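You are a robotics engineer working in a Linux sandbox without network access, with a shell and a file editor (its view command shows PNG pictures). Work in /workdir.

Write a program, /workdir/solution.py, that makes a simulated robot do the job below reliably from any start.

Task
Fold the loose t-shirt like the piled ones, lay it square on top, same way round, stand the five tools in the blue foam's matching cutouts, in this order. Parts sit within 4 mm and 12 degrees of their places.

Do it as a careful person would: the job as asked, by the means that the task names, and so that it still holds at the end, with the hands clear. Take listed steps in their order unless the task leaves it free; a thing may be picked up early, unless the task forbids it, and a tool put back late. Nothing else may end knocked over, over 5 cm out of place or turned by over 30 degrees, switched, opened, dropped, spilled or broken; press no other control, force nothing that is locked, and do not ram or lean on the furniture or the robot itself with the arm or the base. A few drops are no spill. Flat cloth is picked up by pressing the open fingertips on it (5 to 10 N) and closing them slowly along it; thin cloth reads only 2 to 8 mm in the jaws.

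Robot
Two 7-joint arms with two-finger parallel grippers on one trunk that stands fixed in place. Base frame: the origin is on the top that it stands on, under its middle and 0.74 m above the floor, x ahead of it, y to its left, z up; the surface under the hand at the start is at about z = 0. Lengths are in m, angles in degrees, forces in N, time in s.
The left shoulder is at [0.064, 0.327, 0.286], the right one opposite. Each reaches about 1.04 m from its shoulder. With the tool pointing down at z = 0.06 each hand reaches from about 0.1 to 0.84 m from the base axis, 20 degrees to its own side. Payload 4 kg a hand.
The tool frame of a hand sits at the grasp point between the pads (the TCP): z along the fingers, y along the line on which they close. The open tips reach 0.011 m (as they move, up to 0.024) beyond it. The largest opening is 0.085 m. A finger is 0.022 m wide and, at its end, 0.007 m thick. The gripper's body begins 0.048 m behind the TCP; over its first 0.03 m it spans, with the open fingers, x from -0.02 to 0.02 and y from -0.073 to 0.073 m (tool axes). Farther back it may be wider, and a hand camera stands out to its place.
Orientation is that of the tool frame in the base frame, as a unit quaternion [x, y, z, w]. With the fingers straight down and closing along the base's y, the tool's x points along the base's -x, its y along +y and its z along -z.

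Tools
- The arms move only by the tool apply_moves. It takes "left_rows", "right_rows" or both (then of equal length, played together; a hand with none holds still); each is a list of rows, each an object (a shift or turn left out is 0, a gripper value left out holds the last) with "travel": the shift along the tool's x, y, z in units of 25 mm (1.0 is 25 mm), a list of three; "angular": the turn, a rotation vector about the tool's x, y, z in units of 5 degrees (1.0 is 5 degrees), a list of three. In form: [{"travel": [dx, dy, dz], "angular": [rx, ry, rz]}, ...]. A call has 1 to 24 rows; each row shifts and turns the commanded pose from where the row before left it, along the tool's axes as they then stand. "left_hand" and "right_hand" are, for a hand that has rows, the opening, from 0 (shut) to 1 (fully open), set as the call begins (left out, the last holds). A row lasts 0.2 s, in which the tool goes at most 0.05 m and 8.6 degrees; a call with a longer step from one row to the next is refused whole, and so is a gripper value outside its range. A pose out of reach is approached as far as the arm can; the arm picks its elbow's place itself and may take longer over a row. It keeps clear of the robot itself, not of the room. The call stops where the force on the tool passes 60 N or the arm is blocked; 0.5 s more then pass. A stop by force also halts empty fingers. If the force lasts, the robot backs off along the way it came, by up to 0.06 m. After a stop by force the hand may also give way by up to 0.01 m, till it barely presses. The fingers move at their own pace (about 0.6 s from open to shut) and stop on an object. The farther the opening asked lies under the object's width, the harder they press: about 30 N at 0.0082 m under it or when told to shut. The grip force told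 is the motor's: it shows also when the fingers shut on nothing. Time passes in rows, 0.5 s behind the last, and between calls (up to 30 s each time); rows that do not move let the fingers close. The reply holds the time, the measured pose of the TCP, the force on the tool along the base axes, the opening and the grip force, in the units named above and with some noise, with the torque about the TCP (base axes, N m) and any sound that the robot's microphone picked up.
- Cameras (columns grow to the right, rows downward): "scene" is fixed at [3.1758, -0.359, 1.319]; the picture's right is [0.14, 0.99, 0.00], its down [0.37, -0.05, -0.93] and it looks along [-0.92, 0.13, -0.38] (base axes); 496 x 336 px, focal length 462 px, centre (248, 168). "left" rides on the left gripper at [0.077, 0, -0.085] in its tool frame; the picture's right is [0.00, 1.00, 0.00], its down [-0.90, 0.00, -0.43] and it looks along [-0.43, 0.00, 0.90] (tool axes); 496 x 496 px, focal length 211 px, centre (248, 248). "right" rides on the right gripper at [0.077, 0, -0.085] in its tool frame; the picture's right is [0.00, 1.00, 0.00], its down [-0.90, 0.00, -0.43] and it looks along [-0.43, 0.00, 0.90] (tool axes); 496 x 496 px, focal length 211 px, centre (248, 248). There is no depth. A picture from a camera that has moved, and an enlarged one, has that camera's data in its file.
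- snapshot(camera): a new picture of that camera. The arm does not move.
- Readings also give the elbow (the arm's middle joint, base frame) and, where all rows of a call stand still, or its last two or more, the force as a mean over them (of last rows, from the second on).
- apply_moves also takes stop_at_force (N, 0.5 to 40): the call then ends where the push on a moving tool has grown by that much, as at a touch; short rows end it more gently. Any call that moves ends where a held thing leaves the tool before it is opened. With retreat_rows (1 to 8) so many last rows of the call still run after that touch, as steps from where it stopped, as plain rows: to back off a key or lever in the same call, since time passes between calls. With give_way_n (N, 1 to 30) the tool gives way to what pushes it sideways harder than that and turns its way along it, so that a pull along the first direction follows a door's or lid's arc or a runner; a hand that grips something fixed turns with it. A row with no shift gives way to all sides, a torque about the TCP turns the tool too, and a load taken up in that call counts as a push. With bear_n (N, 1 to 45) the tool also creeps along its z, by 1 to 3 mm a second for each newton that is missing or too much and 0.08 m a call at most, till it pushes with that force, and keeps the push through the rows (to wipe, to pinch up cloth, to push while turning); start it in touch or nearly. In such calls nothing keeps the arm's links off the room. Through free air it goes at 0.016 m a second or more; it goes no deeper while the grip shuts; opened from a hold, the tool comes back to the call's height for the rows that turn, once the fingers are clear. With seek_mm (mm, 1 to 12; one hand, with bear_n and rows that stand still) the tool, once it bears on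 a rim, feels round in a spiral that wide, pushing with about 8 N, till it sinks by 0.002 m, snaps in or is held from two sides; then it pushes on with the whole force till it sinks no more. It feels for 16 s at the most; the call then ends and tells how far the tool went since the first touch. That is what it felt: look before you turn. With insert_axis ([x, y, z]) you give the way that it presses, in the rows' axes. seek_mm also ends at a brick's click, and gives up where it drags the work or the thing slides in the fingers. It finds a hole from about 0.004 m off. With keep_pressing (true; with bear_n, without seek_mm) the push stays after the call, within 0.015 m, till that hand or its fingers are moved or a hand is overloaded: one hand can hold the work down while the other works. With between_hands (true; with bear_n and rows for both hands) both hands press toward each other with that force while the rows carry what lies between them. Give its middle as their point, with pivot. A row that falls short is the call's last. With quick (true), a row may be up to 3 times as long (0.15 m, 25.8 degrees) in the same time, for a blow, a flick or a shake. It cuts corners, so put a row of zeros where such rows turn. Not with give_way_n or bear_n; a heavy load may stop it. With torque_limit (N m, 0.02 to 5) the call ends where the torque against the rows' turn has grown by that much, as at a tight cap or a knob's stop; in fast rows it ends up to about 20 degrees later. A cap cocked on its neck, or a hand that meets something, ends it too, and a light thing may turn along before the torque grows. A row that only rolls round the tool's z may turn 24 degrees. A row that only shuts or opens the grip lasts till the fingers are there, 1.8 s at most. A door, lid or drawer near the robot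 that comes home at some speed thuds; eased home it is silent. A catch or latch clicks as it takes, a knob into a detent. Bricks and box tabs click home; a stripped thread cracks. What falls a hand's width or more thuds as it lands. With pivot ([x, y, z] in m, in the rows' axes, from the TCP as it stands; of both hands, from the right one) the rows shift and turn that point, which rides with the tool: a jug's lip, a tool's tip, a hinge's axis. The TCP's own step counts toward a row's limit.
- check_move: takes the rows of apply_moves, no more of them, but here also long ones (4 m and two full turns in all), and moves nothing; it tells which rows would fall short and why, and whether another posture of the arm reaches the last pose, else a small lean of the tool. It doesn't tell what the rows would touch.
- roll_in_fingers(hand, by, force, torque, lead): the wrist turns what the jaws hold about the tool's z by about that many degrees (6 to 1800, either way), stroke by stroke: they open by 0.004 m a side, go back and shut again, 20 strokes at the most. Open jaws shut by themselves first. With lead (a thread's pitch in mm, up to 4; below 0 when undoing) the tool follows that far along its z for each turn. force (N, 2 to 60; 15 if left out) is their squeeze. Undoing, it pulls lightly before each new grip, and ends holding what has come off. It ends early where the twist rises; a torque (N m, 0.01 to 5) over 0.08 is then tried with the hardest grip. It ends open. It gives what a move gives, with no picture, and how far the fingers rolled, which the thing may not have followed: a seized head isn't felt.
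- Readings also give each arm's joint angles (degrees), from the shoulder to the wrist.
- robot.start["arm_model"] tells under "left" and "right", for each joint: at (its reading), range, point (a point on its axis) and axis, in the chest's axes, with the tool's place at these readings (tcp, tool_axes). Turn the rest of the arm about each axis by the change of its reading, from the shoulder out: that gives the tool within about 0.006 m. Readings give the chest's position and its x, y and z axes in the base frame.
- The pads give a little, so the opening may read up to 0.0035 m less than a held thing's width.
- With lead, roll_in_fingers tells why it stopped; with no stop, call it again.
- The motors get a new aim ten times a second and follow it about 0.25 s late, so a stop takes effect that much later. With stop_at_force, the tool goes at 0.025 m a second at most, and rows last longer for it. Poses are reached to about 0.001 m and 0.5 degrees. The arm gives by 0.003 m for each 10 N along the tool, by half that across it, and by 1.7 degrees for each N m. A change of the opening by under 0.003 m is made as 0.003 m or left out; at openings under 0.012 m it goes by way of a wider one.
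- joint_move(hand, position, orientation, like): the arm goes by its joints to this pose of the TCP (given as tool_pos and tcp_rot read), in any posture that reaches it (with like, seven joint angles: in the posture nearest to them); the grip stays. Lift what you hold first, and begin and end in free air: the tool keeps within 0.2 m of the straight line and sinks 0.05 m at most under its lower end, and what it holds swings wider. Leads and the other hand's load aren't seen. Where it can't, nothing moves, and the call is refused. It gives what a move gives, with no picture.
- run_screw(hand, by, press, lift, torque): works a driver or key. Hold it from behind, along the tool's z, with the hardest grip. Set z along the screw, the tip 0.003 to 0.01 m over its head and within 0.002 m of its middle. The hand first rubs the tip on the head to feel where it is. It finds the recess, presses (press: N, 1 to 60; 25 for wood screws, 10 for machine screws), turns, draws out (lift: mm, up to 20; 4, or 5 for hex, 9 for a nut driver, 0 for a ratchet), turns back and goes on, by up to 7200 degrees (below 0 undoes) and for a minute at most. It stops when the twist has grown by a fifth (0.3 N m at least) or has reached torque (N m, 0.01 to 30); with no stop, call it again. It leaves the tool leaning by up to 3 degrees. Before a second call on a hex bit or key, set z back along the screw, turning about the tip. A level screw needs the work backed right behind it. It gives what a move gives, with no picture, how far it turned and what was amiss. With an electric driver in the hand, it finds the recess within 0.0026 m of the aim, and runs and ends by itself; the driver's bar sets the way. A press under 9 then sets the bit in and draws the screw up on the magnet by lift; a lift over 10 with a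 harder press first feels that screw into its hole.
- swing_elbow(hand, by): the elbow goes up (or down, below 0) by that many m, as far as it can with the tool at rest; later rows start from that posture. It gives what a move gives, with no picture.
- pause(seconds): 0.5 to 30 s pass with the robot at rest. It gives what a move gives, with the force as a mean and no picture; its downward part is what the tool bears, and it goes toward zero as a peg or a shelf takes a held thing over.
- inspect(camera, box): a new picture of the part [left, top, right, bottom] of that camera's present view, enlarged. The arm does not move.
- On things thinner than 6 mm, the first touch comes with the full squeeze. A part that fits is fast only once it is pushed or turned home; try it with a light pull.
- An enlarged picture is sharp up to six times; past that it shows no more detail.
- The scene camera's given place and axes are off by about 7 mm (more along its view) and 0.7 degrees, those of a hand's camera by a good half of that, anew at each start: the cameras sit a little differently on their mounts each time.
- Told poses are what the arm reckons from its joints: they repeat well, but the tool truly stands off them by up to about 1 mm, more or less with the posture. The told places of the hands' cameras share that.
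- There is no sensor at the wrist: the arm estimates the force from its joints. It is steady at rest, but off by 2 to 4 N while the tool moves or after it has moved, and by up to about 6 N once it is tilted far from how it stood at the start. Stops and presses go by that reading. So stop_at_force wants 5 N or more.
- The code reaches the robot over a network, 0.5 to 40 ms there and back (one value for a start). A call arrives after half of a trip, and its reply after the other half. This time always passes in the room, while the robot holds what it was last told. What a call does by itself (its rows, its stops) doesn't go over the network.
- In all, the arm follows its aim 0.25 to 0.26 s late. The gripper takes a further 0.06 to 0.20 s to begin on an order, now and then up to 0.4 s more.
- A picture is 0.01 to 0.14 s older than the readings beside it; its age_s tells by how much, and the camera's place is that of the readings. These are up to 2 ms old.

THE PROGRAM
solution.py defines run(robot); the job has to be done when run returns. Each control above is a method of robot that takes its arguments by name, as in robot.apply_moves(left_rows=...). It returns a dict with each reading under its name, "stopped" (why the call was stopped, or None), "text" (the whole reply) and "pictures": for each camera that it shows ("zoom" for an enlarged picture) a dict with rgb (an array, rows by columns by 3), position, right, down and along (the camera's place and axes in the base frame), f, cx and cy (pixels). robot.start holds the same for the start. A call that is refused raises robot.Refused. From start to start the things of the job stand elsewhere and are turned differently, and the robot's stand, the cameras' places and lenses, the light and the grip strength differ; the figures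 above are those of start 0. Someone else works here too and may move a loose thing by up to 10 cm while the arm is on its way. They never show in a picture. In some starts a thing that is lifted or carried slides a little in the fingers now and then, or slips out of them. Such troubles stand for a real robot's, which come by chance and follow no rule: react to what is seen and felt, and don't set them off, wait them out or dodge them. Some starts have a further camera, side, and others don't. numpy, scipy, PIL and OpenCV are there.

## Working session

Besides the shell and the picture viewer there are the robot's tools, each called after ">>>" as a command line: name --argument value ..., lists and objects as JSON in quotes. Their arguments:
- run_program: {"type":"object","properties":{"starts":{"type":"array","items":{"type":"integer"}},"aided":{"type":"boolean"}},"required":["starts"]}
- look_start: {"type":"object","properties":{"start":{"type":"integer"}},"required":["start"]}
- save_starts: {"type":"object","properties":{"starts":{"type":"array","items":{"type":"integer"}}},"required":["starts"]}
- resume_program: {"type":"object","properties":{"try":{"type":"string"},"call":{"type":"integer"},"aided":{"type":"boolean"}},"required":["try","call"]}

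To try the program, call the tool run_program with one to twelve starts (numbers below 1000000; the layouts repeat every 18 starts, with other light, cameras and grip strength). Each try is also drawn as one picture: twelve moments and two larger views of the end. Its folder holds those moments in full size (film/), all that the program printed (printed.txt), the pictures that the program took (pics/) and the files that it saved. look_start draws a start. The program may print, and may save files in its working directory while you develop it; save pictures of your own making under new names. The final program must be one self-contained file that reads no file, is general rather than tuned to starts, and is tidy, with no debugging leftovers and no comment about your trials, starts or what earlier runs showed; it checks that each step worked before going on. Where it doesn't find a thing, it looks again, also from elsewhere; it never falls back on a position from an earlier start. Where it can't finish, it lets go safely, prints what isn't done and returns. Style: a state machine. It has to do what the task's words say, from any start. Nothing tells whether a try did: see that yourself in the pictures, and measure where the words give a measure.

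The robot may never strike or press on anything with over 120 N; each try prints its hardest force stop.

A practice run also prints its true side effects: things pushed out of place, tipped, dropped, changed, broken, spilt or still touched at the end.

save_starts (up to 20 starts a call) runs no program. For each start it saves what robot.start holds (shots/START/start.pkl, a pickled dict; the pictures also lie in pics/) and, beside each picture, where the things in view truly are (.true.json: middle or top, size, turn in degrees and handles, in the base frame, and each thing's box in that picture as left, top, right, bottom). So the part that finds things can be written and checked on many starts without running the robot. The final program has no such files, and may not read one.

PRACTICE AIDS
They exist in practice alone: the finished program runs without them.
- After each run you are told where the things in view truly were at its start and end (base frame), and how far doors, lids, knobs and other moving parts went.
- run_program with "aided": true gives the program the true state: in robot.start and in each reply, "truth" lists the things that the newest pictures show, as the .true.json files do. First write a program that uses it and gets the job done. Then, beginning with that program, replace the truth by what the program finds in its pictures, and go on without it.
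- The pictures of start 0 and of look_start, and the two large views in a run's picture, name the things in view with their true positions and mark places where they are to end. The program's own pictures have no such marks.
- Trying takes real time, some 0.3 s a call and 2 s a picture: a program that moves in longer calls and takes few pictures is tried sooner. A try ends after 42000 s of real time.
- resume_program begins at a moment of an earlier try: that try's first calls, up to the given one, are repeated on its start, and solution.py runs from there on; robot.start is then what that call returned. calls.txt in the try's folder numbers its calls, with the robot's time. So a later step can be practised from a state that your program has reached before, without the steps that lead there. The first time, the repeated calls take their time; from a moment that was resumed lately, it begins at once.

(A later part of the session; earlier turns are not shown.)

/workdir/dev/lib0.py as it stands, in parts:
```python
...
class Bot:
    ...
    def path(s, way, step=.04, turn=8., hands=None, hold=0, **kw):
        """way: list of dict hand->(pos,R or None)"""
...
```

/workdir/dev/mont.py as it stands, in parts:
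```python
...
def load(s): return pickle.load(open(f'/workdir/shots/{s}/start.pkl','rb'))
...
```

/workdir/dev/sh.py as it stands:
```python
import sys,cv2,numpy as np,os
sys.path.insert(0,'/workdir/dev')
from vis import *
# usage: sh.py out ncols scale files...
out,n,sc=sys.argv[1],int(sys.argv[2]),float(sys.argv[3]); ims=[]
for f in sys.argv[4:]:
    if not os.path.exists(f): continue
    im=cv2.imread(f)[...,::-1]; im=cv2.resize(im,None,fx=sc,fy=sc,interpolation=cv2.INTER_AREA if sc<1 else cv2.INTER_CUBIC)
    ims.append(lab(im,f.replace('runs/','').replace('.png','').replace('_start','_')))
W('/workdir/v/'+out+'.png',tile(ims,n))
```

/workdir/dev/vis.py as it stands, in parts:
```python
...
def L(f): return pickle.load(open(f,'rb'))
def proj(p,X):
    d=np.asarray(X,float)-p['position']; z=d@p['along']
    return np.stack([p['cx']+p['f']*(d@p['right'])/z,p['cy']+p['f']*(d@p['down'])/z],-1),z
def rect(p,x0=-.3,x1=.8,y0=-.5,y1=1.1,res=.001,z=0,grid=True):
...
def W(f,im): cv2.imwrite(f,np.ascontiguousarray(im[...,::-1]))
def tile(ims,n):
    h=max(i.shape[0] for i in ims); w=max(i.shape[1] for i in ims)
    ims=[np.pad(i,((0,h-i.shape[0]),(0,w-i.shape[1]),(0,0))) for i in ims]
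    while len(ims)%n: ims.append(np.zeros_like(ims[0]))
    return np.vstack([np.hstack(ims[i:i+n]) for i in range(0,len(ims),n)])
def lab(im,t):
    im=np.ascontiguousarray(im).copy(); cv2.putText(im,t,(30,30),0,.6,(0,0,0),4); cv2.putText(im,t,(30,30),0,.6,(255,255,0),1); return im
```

View /workdir/v/a.png

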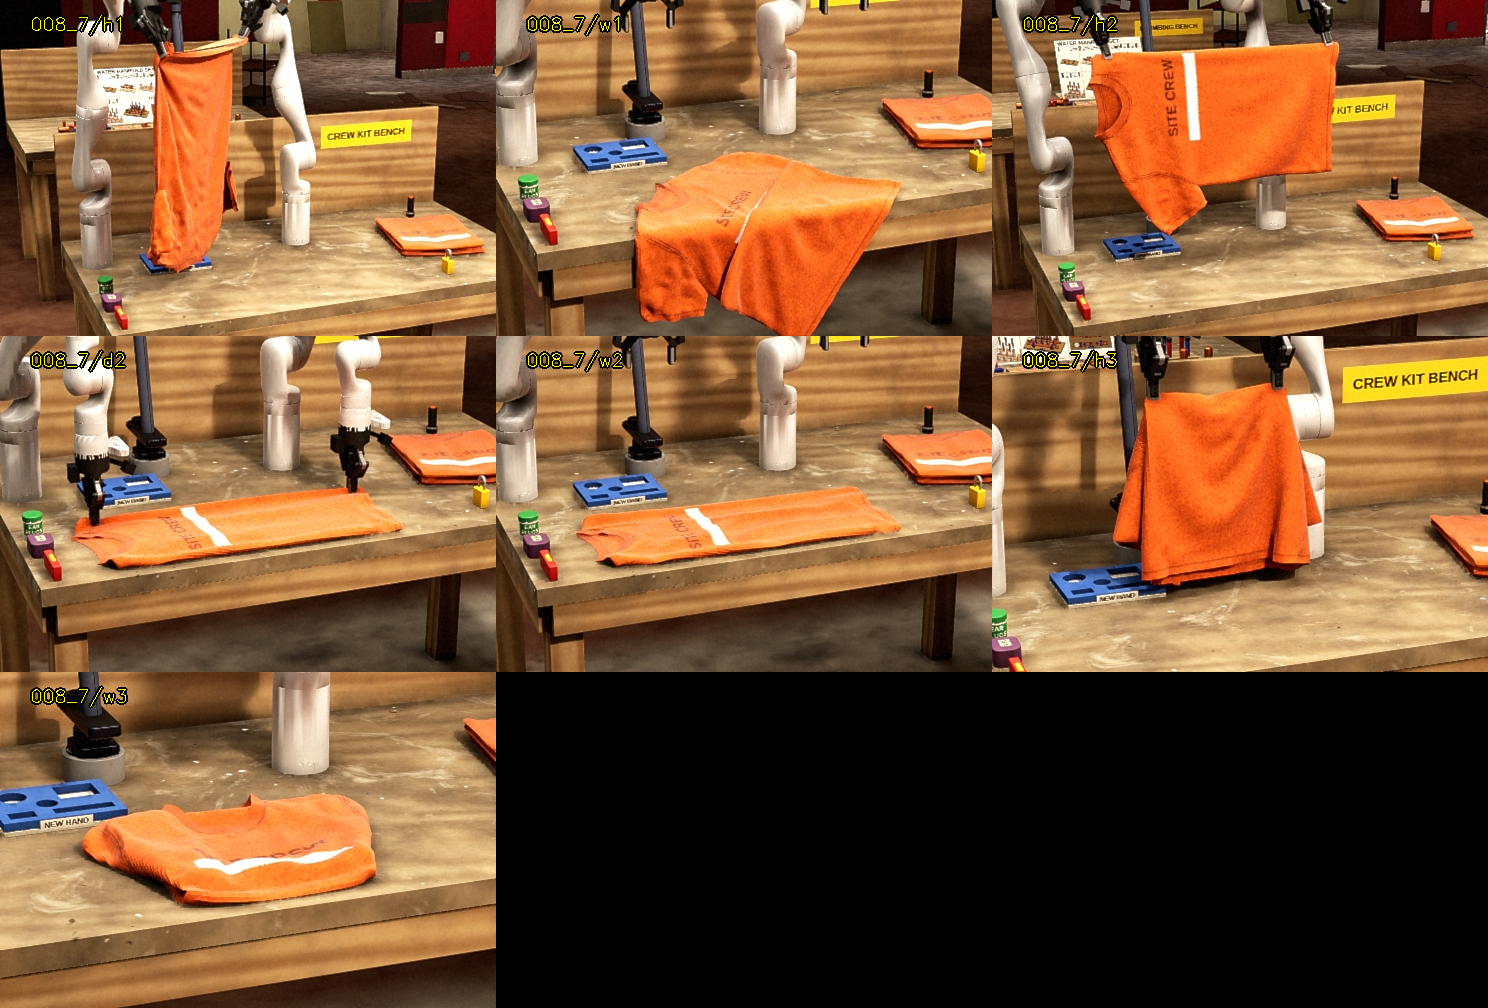

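```bash
cd /workdir; cat > dev/td.py <<'E'
import sys,cv2,numpy as np,os
sys.path.insert(0,'/workdir/dev')
from vis import *
# usage: td.py out ncols res x0,x1,y0,y1 z files(prefix; l and r merged when no extension)
out,n,res=sys.argv[1],int(sys.argv[2]),float(sys.argv[3]); x0,x1,y0,y1=map(float,sys.argv[4].split(',')); z=float(sys.argv[5]); ims=[]
for f in sys.argv[6:]:
    if f.endswith('.pkl'):
        if not os.path.exists(f): continue
        im=rect(L(f),x0,x1,y0,y1,res,z)
    else:
        if not os.path.exists(f+'l.pkl'): continue
        a,b=L(f+'l.pkl'),L(f+'r.pkl'); im=rect(a,x0,x1,y0,y1,res,z); im2=rect(b,x0,x1,y0,y1,res,z)
        k=int((y1-(a['position'][1]+b['position'][1])/2)/res); im[:,k:]=im2[:,k:]
    ims.append(lab(im,f.replace('runs/','').replace('.pkl','').replace('_start','_')))
W('/workdir/v/'+out+'.png',tile(ims,n))
E
python3 dev/td.py a 2 .0012 0.05,0.7,-0.4,0.55 0.005 runs/008_start7/s{1,2,3}; python3 dev/sh.py b 4 .8 runs/008_start{0,3,14,1,4,13,43}/{h1,w1}.png
```

```text
(no output)
```

View /workdir/v/a.png

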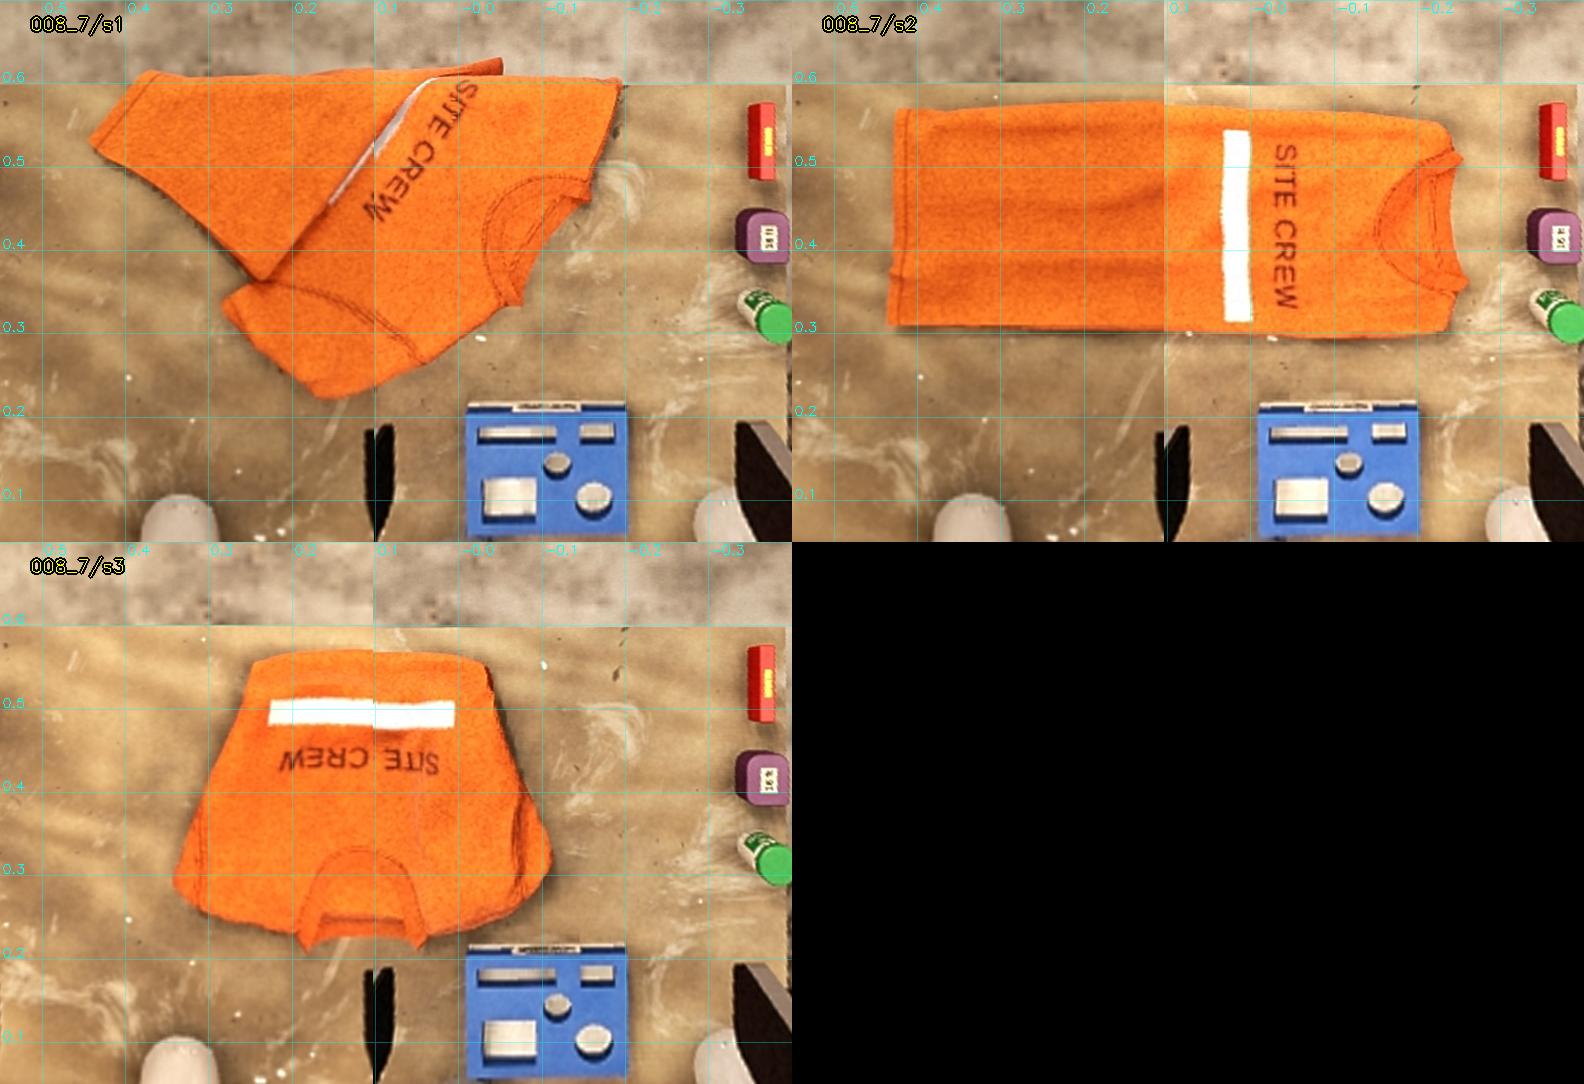

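View /workdir/v/b.png

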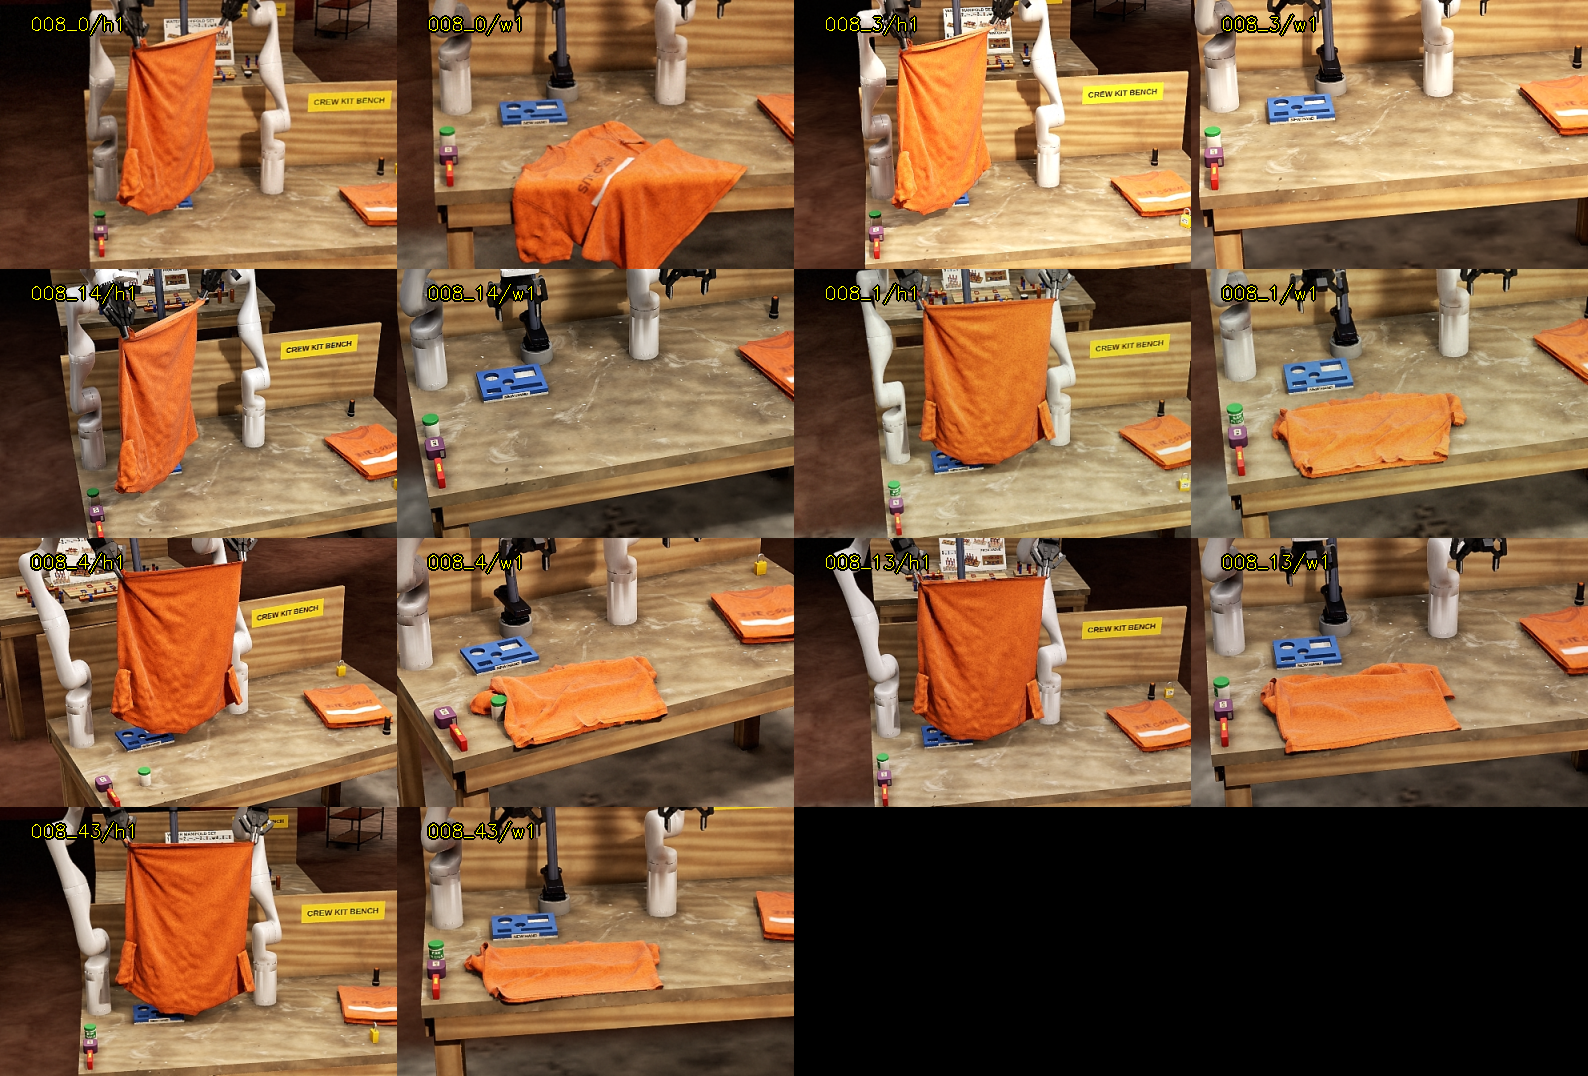

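```bash
cd /workdir; python3 dev/td.py a 3 .0017 0.1,0.7,-0.4,0.5 0.005 runs/008_start{1,4,13,43,0}/s1 runs/008_start0/s2; for s in 1 4 13 43 0 3 14; do echo $s; grep -E "^\[.*(bear|shut|stretch)" runs/008_start$s/log.txt | sed -E 's/ q\[[^]]*\]//g' | cut -c1-170 | head -6; grep SHIRT runs/008_start$s/log.txt | head -2| sed -E "s/.*'own_corners'//" ; done
```

```text
1
[28] bear t=67.0 real=229 | l [0.489 0.437 0.   ] g43.7 F[-1.4 -1.6  7.4] gf1.1 | r [0.5   0.087 0.002] g43.7 F[-0.6 -0.2  6. ] gf1.0
[29] shut t=68.8 real=300 | l [0.491 0.436 0.003] g3.2 F[ 0.4 -1.9  7.1] gf22.0 | r [0.5   0.089 0.004] g4.4 F[0.2 2.6 6.9] gf22.1
[31] stretch t=73.6 real=483 | l [0.433 0.486 0.295] g3.2 F[ 0.7 -5.4  0.1] gf22.0 | r [0.435 0.035 0.296] g4.4 F[-0.1  5.8 -0.8] gf22.1
[44] bear t=97.1 real=1098 | l [ 0.592 -0.103  0.001] g42.8 F[0.1 0.2 6.9] gf1.1 | r [ 0.314 -0.161  0.   ] g43.9 F[-1.8 -1.5  8.4] gf1.6
[45] shut t=102.8 real=1280 | l [ 0.593 -0.104  0.003] g6.9 F[ 0.8 -0.3  7.3] gf4.4 | r [ 0.314 -0.16   0.002] g5.5 F[1.3 0.  7.1] gf4.2
[49] stretch t=110.9 real=1491 | l [0.42  0.419 0.447] g3.7 F[ 0.8 -0.4 -1.7] gf21.3 | r [ 0.42  -0.241  0.448] g0.0 F[-0.1  0.6 -0.5] gf17.6
: [[0.3, -0.198, 0.71], [0.294, 0.251, 0.7], [0.284, 0.241, 0.137], [0.258, -0.215, 0.18]], 'lies_open': 0.12, 'neck': [0.256, -0.021, 0.055]}
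: [[0.612, -0.204, 0.001], [0.598, 0.141, 0.015], [0.377, 0.241, 0.001], [0.425, -0.241, 0.001]], 'lies_open': 0.45, 'neck': [0.279, -0.018, 0.003]}
4
[28] bear t=69.5 real=265 | l [0.532 0.42  0.002] g43.2 F[ 0.4 -0.4  1.7] gf0.1 | r [0.544 0.071 0.002] g43.2 F[-1.7 -1.1  6.7] gf1.0
[29] shut t=70.8 real=312 | l [0.533 0.42  0.003] g3.6 F[ 0.2 -1.6  4. ] gf35.9 | r [0.546 0.072 0.004] g4.4 F[0.4 0.8 6.6] gf28.6
[31] stretch t=75.8 real=488 | l [0.477 0.472 0.299] g3.6 F[ 0.6 -7.3 -0.9] gf35.9 | r [0.48  0.018 0.295] g4.4 F[ 0.5  4.4 -1. ] gf28.1
[44] bear t=97.9 real=1114 | l [ 0.594 -0.132  0.001] g42.8 F[ 1.2 -0.5  5.2] gf0.5 | r [ 0.314 -0.182  0.002] g42.8 F[ 0.5 -0.7  4.8] gf0.2
[45] shut t=103.7 real=1315 | l [ 0.594 -0.133  0.003] g4.8 F[ 1.2 -0.6  5.5] gf7.2 | r [ 0.316 -0.18   0.004] g4.0 F[0.2 1.6 8.2] gf8.1
[49] stretch t=110.3 real=1514 | l [0.539 0.257 0.337] g0.0 F[-0.5 -2.   0. ] gf28.8 | r [ 0.321 -0.239  0.336] g3.6 F[ 0.1 -0.4 -1.2] gf7.3
: [[0.291, -0.203, 0.725], [0.292, 0.252, 0.697], [0.283, 0.235, 0.135], [0.273, -0.21, 0.202]], 'lies_open': 0.12, 'neck': [0.25, -0.042, 0.066]}
: [[0.612, -0.236, 0.0], [0.628, 0.186, -0.004], [0.369, 0.239, 0.001], [0.426, -0.234, 0.002]], 'lies_open': 0.45, 'neck': [0.281, -0.038, 0.002]}
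13
[33] bear t=86.9 real=319 | l [0.518 0.449 0.   ] g42.9 F[-2.3 -0.4  5.8] gf0.5 | r [0.534 0.102 0.002] g42.2 F[-0.6 -0.8  6.3] gf0.5
[34] shut t=92.6 real=564 | l [0.518 0.449 0.002] g2.9 F[-2.  -1.1  7.1] gf41.6 | r [0.535 0.104 0.004] g5.8 F[1.  1.6 7. ] gf8.7
[36] stretch t=97.3 real=750 | l [0.458 0.496 0.295] g2.9 F[-1.  -3.9 -0.6] gf41.7 | r [0.471 0.05  0.295] g4.5 F[0.7 5.1 0. ] gf42.2
[48] bear t=118.6 real=1225 | l [ 0.589 -0.108  0.001] g42.9 F[-1.1 -0.1  6.6] gf0.9 | r [ 0.324 -0.147  0.003] g42.9 F[-0.3  0.1  5.6] gf1.2
[49] shut t=124.3 real=1429 | l [ 0.59  -0.108  0.003] g3.8 F[-0.7 -0.3  7.4] gf5.4 | r [ 0.325 -0.147  0.005] g2.9 F[0.8 1.8 7.2] gf42.3
[53] stretch t=129.6 real=1577 | l [0.606 0.17  0.269] g0.0 F[-2.4 -1.1  1.3] gf33.6 | r [ 0.271 -0.213  0.273] g2.6 F[ 1.6  1.5 -0.3] gf42.3
: [[0.292, -0.189, 0.702], [0.291, 0.247, 0.695], [0.288, 0.235, 0.131], [0.262, -0.205, 0.186]], 'lies_open': 0.11, 'neck': [0.256, -0.026, 0.054]}
: [[0.609, -0.209, -0.013], [0.597, 0.261, 0.003], [0.341, 0.238, 0.001], [0.414, -0.226, 0.001]], 'lies_open': 0.48, 'neck': [0.29, -0.005, 0.002]}
43
[28] bear t=71.5 real=255 | l [0.488 0.447 0.001] g43.3 F[-0.9  0.5  2.8] gf0.2 | r [0.514 0.101 0.002] g42.4 F[-1.1  1.7  5. ] gf0.3
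[29] shut t=72.8 real=308 | l [0.489 0.447 0.002] g2.7 F[-0.5  0.3  6. ] gf43.8 | r [0.514 0.102 0.004] g4.4 F[0.3 2.1 6.4] gf43.6
[31] stretch t=77.5 real=488 | l [0.429 0.492 0.297] g2.7 F[ 0.  -3.8  1.6] gf43.5 | r [0.452 0.049 0.297] g4.4 F[-1.   4.2  1. ] gf43.5
[44] bear t=104.4 real=1235 | l [ 0.59  -0.104  0.001] g42.4 F[-1.4  0.3  4.4] gf0.3 | r [ 0.311 -0.17   0.005] g43.3 F[0.3 0.8 3.7] gf0.0
[45] shut t=110.1 real=1406 | l [ 0.591 -0.105  0.003] g4.0 F[-0.4 -0.4  7.5] gf10.3 | r [ 0.311 -0.17   0.005] g2.3 F[0.1 1.4 7.3] gf6.8
[49] stretch t=116.3 real=1575 | l [0.586 0.2   0.289] g4.0 F[-1.4 -0.7 -0.6] gf9.6 | r [ 0.284 -0.23   0.291] g0.8 F[0.  0.7 1.8] gf0.0
: [[0.295, -0.189, 0.702], [0.294, 0.246, 0.696], [0.283, 0.235, 0.131], [0.258, -0.224, 0.185]], 'lies_open': 0.13, 'neck': [0.256, -0.033, 0.057]}
: [[0.61, -0.206, 0.01], [0.602, 0.238, 0.012], [0.377, 0.248, 0.001], [0.417, -0.239, 0.001]], 'lies_open': 0.46, 'neck': [0.278, -0.026, 0.002]}
0
[34] bear t=83.4 real=295 | l [0.518 0.449 0.   ] g43.2 F[-1.6 -1.1  7.3] gf0.8 | r [0.533 0.102 0.002] g43.2 F[-2.8  1.4  7.1] gf0.8
[35] shut t=85.3 real=375 | l [0.519 0.448 0.002] g3.2 F[-0.2 -2.1  7.7] gf29.7 | r [0.533 0.104 0.004] g4.0 F[-1.6  2.3  6.8] gf30.6
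[37] stretch t=90.2 real=560 | l [0.459 0.5   0.294] g3.2 F[ 0.3 -3.6  0.1] gf29.1 | r [0.47  0.048 0.295] g4.0 F[-0.8  5.2  0.5] gf29.3
[50] bear t=114.9 real=1195 | l [ 0.635  0.349 -0.006] g42.3 F[ 0.4 -0.4  0.2] gf0.1 | r [0.36  0.012 0.   ] g42.8 F[-4.1 -1.3  9.3] gf0.8
[51] shut t=117.2 real=1258 | l [ 0.636  0.349 -0.024] g0.0 F[ 1.4 -0.9 -0.1] gf16.5 | r [0.362 0.013 0.002] g3.2 F[0.7 2.3 7.6] gf30.0
[55] stretch t=124.5 real=1440 | l [0.42  0.419 0.45 ] g0.0 F[ 0.6 -0.5 -1. ] gf16.4 | r [ 0.421 -0.238  0.447] g3.2 F[-1.7  2.   0.1] gf30.1
: [[0.512, -0.215, 0.726], [0.205, 0.101, 0.684], [0.146, 0.037, 0.144], [0.51, -0.229, 0.204]], 'lies_open': 0.14, 'neck': [0.36, -0.134, 0.068]}
: [[0.632, 0.144, -0.327], [0.578, 0.436, 0.012], [0.25, 0.108, 0.02], [0.606, -0.186, -0.192]], 'lies_open': 0.42, 'neck': [0.438, -0.113, 0.002]}
3
[28] bear t=70.1 real=246 | l [0.502 0.448 0.001] g42.5 F[-0.1 -0.2  5.3] gf1.2 | r [0.517 0.104 0.002] g42.9 F[ 0.9 -1.4  6.4] gf1.3
[29] shut t=72.1 real=337 | l [0.504 0.448 0.004] g2.9 F[ 1.7 -0.8  8.6] gf35.1 | r [0.519 0.104 0.004] g4.8 F[-0.3  1.7  5.8] gf34.7
[31] stretch t=77.1 real=536 | l [0.443 0.501 0.296] g2.9 F[ 1.1 -5.5  0.2] gf35.0 | r [0.453 0.048 0.296] g4.8 F[-1.   3.9 -2.5] gf34.6
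[44] bear t=101.7 real=1129 | l [ 0.646  0.363 -0.003] g42.9 F[ 0.2 -0.7  0.2] gf0.1 | r [ 0.586 -0.001 -0.002] g42.5 F[-1.9 -1.6  5.8] gf0.6
[45] shut t=103.4 real=1133 | l [ 0.646  0.363 -0.003] g0.0 F[ 0.3 -0.8  0.4] gf22.5 | r [0.587 0.001 0.   ] g0.0 F[-0.9  0.3  5.7] gf27.5
[49] stretch t=110.7 real=1155 | l [0.42  0.421 0.45 ] g0.0 F[2.  0.8 1.2] gf22.7 | r [ 0.419 -0.24   0.444] g0.0 F[-1.2 -0.5 -1.6] gf28.2
: [[0.518, -0.205, 0.709], [0.205, 0.102, 0.681], [0.146, 0.044, 0.145], [0.517, -0.228, 0.201]], 'lies_open': 0.13, 'neck': [0.365, -0.134, 0.069]}
: [[0.75, 0.351, -0.738], [0.587, 0.45, -0.726], [0.786, 0.038, -0.739], [0.571, -0.047, -0.735]], 'lies_open': 0.28, 'neck': [0.662, -0.126, -0.726]}
14
[28] bear t=71.4 real=274 | l [ 0.536  0.446 -0.001] g42.4 F[-1.6 -1.7  6.5] gf1.3 | r [0.566 0.101 0.003] g43.1 F[0.8 0.6 3. ] gf0.8
[29] shut t=73.9 real=383 | l [0.538 0.445 0.002] g2.9 F[-0.3 -2.   7.8] gf39.6 | r [0.567 0.103 0.004] g4.4 F[ 0.3 -0.1  6.9] gf40.1
[31] stretch t=78.7 real=580 | l [0.475 0.492 0.294] g3.2 F[ 0.5 -5.4 -1.3] gf40.3 | r [0.506 0.048 0.295] g4.4 F[0.6 5.6 0.6] gf39.6
[45] bear t=106.4 real=1238 | l [ 0.605  0.307 -0.003] g43.1 F[-1.1 -0.1  5.7] gf2.0 | r [ 0.635  0.066 -0.004] g42.8 F[0.1 0.5 1. ] gf0.0
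[46] shut t=107.9 real=1243 | l [ 0.605  0.31  -0.001] g0.0 F[-2.1  3.1  7.1] gf31.8 | r [ 0.635  0.067 -0.007] g0.0 F[-0.3  0.   1. ] gf28.7
[50] stretch t=115.0 real=1264 | l [0.419 0.418 0.444] g0.0 F[ 1.2 -1.1 -0.8] gf32.2 | r [ 0.419 -0.24   0.448] g0.0 F[1.4 0.9 0.1] gf28.7
: [[0.513, -0.201, 0.706], [0.207, 0.097, 0.683], [0.152, 0.018, 0.143], [0.521, -0.222, 0.196]], 'lies_open': 0.14, 'neck': [0.362, -0.134, 0.063]}
: [[0.475, 0.098, -0.738], [0.547, 0.394, -0.738], [0.773, 0.288, -0.739], [0.63, -0.231, -0.728]], 'lies_open': 0.37, 'neck': [0.712, -0.058, -0.738]}
```

View /workdir/v/a.png

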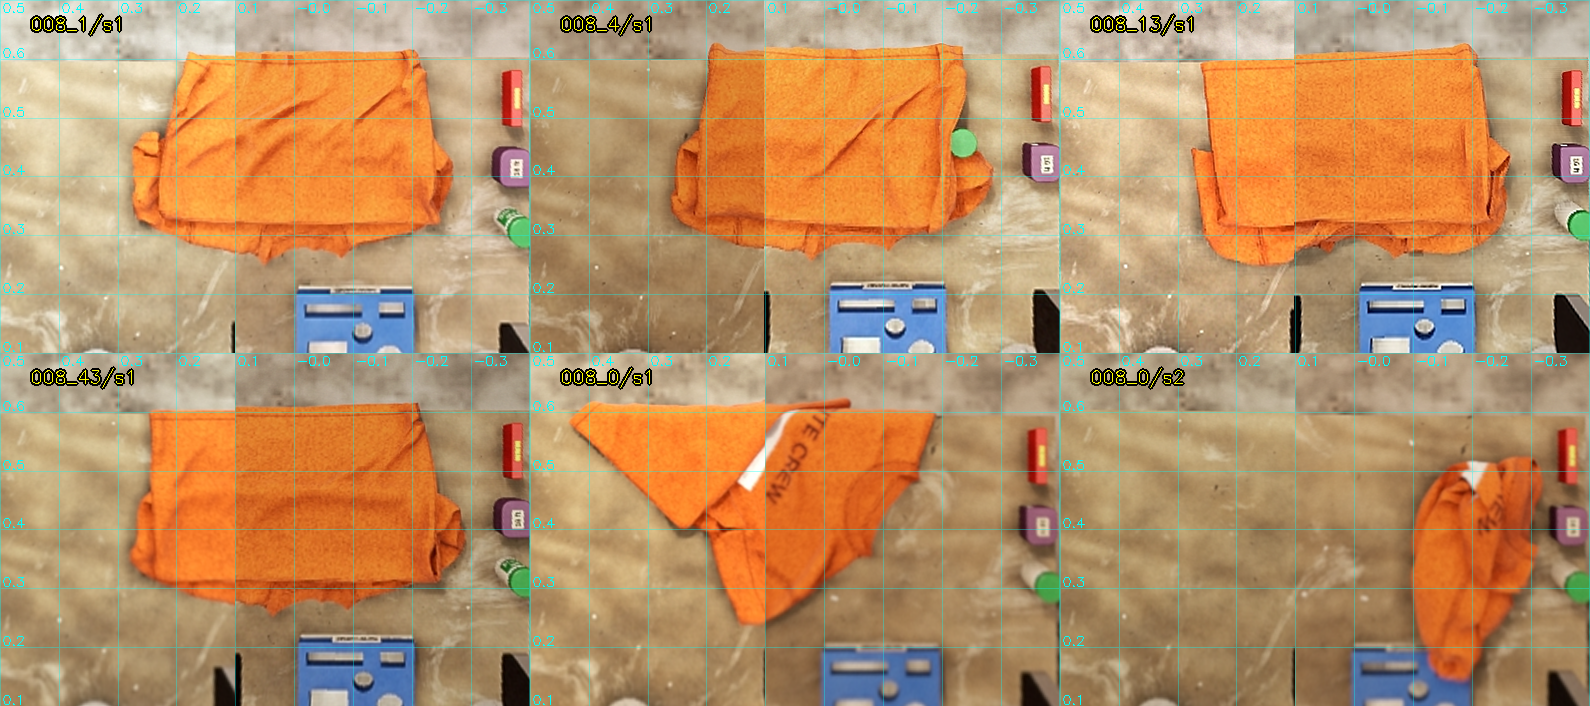

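```bash
cd /workdir; ls runs/003_start0 runs/004_start0 runs/005_start3 | tr '\n' ' '; ls v | tr '\n' ' '; python3 - <<'E'
import sys; sys.path.insert(0,'dev')
from vis import *
import glob
for f in sorted(glob.glob('runs/00[345]*/*.pkl')):
    p=L(f)
    if 'rgb' in p: print(f,p['position'].round(2) if hasattr(p['position'],'round') else p['position'],np.round(p['along'],2),round(p['f']))
E
```

```text
runs/003_start0: a_l.pkl a_l.png a_r.pkl a_r.png b_l.pkl b_l.png b_r.pkl b_r.png c_l.pkl c_l.png c_r.pkl c_r.png c_rz.pkl c_rz.png c_sz.pkl c_sz.png calls.txt film film.png pics printed.txt solution.py  runs/004_start0: calls.txt film film.png l0.pkl l0.png l1.pkl l1.png l2.pkl l2.png l2z.pkl l2z.png l3.pkl l3.png l3a.pkl l3a.png l3b.pkl l3b.png l3c.pkl l3c.png l3d.pkl l3d.png pics printed.txt r0.pkl r0.png r1.pkl r1.png solution.py  runs/005_start3: calls.txt film film.png p0l.pkl p0l.png p0r.pkl p0r.png p1l.pkl p1l.png p1r.pkl p1r.png p2l.pkl p2l.png p2r.pkl p2r.png pics printed.txt solution.py w0.pkl w0.png w1.pkl w1.png w2.pkl w2.png w2s.pkl w2s.png a.png b.png m0.png m1.png m2.png scenes.png runs/003_start0/a_l.pkl [0.32 0.3  0.54] [ 0.43 -0.   -0.9 ] 211
runs/003_start0/a_r.pkl [ 0.32 -0.15  0.53] [ 0.43  0.   -0.9 ] 211
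runs/003_start0/b_l.pkl [0.26 0.57 0.53] [ 0.43  0.   -0.9 ] 211
runs/003_start0/b_r.pkl [ 0.19 -0.08  0.53] [ 0.43  0.   -0.9 ] 211
runs/003_start0/c_l.pkl [0.26 0.58 0.52] [ 0.41  0.01 -0.91] 211
runs/003_start0/c_r.pkl [ 0.2  -0.05  0.52] [ 0.39 -0.   -0.92] 211
runs/003_start0/c_rz.pkl [ 0.2  -0.05  0.52] [ 0.39 -0.   -0.92] 348
runs/003_start0/c_sz.pkl [ 3.18 -0.36  1.32] [-0.92  0.13 -0.38] 916
runs/004_start0/l0.pkl [0.4 0.3 0.6] [ 0. -0. -1.] 211
runs/004_start0/l1.pkl [0.3  0.75 0.6 ] [-0.  0. -1.] 211
runs/004_start0/l2.pkl [0.25 0.73 0.35] [ 0.  0. -1.] 211
runs/004_start0/l2z.pkl [0.25 0.73 0.35] [ 0.  0. -1.] 211
runs/004_start0/l3.pkl [0.45 0.3  0.35] [-0. -0. -1.] 211
runs/004_start0/l3a.pkl [0.45 0.3  0.35] [-0. -0. -1.] 421
runs/004_start0/l3b.pkl [0.45 0.3  0.35] [-0. -0. -1.] 421
runs/004_start0/l3c.pkl [0.45 0.3  0.35] [-0. -0. -1.] 421
runs/004_start0/l3d.pkl [0.45 0.3  0.35] [-0. -0. -1.] 421
runs/004_start0/r0.pkl [ 0.4 -0.2  0.6] [-0.  0. -1.] 211
runs/004_start0/r1.pkl [ 0.35 -0.1   0.25] [-0. -0. -1.] 211
runs/005_start3/p0l.pkl [0.58 0.44 0.11] [-0.43 -0.01 -0.9 ] 211
runs/005_start3/p0r.pkl [0.59 0.11 0.11] [-0.43  0.   -0.9 ] 211
runs/005_start3/p1l.pkl [0.58 0.44 0.11] [-0.43 -0.01 -0.9 ] 211
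runs/005_start3/p1r.pkl [0.59 0.11 0.11] [-0.43  0.01 -0.9 ] 211
runs/005_start3/p2l.pkl [0.58 0.44 0.18] [-0.43  0.   -0.9 ] 211
runs/005_start3/p2r.pkl [0.59 0.11 0.18] [-0.43 -0.01 -0.9 ] 211
runs/005_start3/w0.pkl [ 3.   -0.27  1.35] [-0.9   0.16 -0.41] 1202
runs/005_start3/w1.pkl [ 3.   -0.27  1.35] [-0.9   0.16 -0.41] 1202
runs/005_start3/w2.pkl [ 3.   -0.27  1.35] [-0.9   0.16 -0.41] 963
runs/005_start3/w2s.pkl [ 3.26 -0.96  1.49] [-0.85  0.34 -0.4 ] 1693
```

```bash
cd /workdir; python3 - <<'E'
import sys; sys.path.insert(0,'dev')
from vis import *
a=rect(L('runs/004_start0/l3.pkl'),.1,.65,-.02,.6,.0007,.01)
b=rect(L('runs/008_start7/il.pkl'),.1,.65,-.02,.6,.0007,.01)
W('v/a.png',tile([a,b],2))
E
```

```text
(no output)
```

View /workdir/v/a.png

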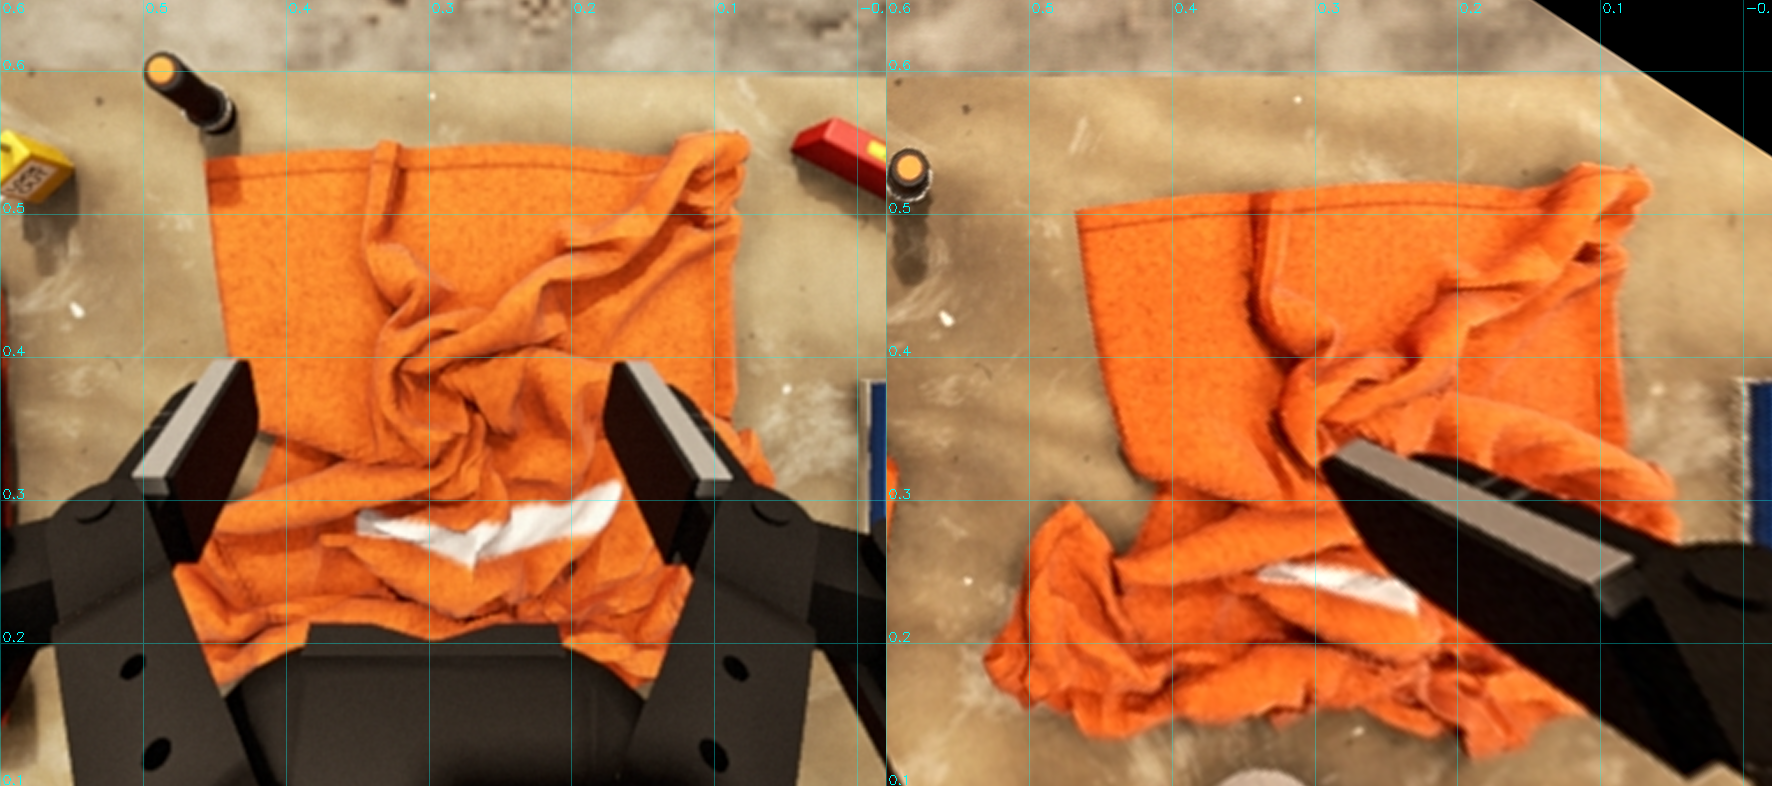

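```bash
cd /workdir; python3 - <<'E'
import sys; sys.path.insert(0,'dev')
from vis import *
import json,glob
a=rect(L('runs/004_start0/l1.pkl'),.0,.52,.5,1.0,.0007,.039)
b=rect(L('runs/004_start0/l2.pkl'),.0,.52,.5,1.0,.0007,.039)
W('v/a.png',tile([a,b],2))
for f in glob.glob('shots/1/pics/*.true.json')[:1]+glob.glob('shots/14/pics/*scene.true.json'):
    for t in json.load(open(f))['things']:
        if 'shirt' in t['name']: print(t)
E
grep -h folded runs/004_start0/printed.txt | cut -c1-600 | head -3
```

```text
{'name': 'crew t-shirt', 'centre': [0.29, 0.254, 0.014], 'corners': [[0.176, 0.519, 0.009], [0.168, 0.038, 0.006], [0.52, 0.072, 0.022], [0.508, 0.447, 0.002]], 'top_z': 0.057, 'own_corners': [[0.511, 0.074, 0.002], [0.508, 0.447, 0.002], [0.176, 0.519, 0.009], [0.19, 0.04, 0.002]], 'lies_open': 0.43, 'neck': [0.15, 0.26, 0.002], 'box': [639, 247, 657, 251]}
{'name': 'folded crew t-shirt', 'centre': [0.184, 0.75, 0.029], 'size': [0.286, 0.372, 0.02], 'yaw': 107.0, 'tilt': 0, 'foot_top_z': [0.02, 0.039], 'box': [631, 247, 655, 252]}
{'name': 'folded crew t-shirt', 'centre': [0.18, 0.757, 0.009], 'size': [0.286, 0.372, 0.02], 'yaw': 105.0, 'tilt': 0, 'foot_top_z': [-0.004, 0.022]}
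{'name': 'crew t-shirt', 'centre': [0.346, 0.255, 0.014], 'corners': [[0.216, 0.513, 0.009], [0.238, 0.032, 0.006], [0.587, 0.09, 0.022], [0.552, 0.461, 0.002]], 'top_z': 0.057, 'own_corners': [[0.578, 0.09, 0.002], [0.552, 0.461, 0.002], [0.216, 0.513, 0.009], [0.261, 0.035, 0.002]], 'lies_open': 0.43, 'neck': [0.206, 0.253, 0.002], 'box': [221, 163, 307, 209]}
{'name': 'folded crew t-shirt', 'centre': [0.275, 0.765, 0.029], 'size': [0.286, 0.372, 0.02], 'yaw': 101.0, 'tilt': 0, 'foot_top_z': [0.02, 0.039], 'box': [306, 147, 371, 180]}
{'name': 'folded crew t-shirt', 'centre': [0.271, 0.765, 0.009], 'size': [0.286, 0.372, 0.02], 'yaw': 98.0, 'tilt': 0, 'foot_top_z': [-0.004, 0.022], 'box': [308, 160, 371, 183]}
```

View /workdir/v/a.png

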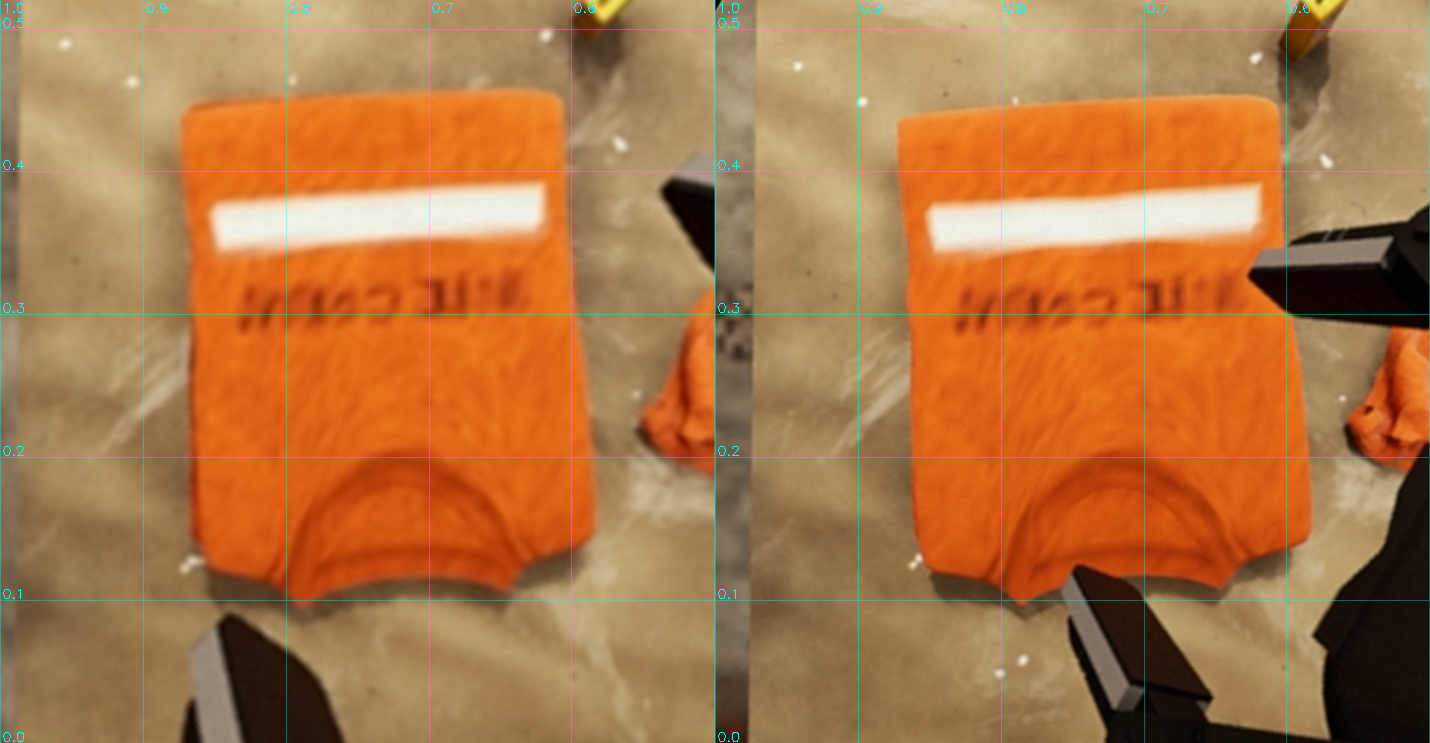

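```bash
cd /workdir; python3 - <<'E'
import sys; sys.path.insert(0,'dev')
from vis import *
ims=[]
for n in ['p2l','p2r','p3l','p3r']:
    im=L(f'runs/008_start7/{n}.pkl')['rgb'][190:390,130:370]; ims.append(lab(cv2.resize(im,None,fx=2,fy=2,interpolation=cv2.INTER_CUBIC),n))
im=L('runs/008_start7/h3.pkl')['rgb'][30:270,110:360]; ims.append(cv2.resize(im,None,fx=1.8,fy=1.8,interpolation=cv2.INTER_CUBIC))
im=L('runs/008_start7/h2.pkl')['rgb'][10:250,90:360]; ims.append(cv2.resize(im,None,fx=1.8,fy=1.8,interpolation=cv2.INTER_CUBIC))
W('v/a.png',tile(ims,3))
E
ls runs/008_start7/film; grep -n "" runs/008_start7/calls.txt | sed -n '26,32p;56,70p' | cut -c1-200
```

```text
00_0s.png
01_16s.png
02_31s.png
03_43s.png
04_56s.png
05_69s.png
06_80s.png
07_92s.png
08_104s.png
09_118s.png
10_139s.png
11_155s.png
26:26 66.8 s apply_moves
27:27 68.6 s apply_moves
28:28 69.9 s apply_moves
29:29 71.8 s apply_moves
30:30 74.8 s apply_moves
31:31 76.6 s apply_moves
32:32 80.5 s apply_moves
56:56 123.5 s snapshot
57:57 123.6 s snapshot
58:58 123.6 s inspect
59:59 129.0 s apply_moves
60:60 130.6 s apply_moves
61:61 132.3 s apply_moves
62:62 133.6 s apply_moves
63:63 139.4 s apply_moves
64:64 139.4 s snapshot
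65:65 139.4 s snapshot
66:66 145.0 s apply_moves
67:67 146.3 s apply_moves
68:68 146.3 s inspect
69:69 149.7 s apply_moves
70:70 150.8 s apply_moves
```

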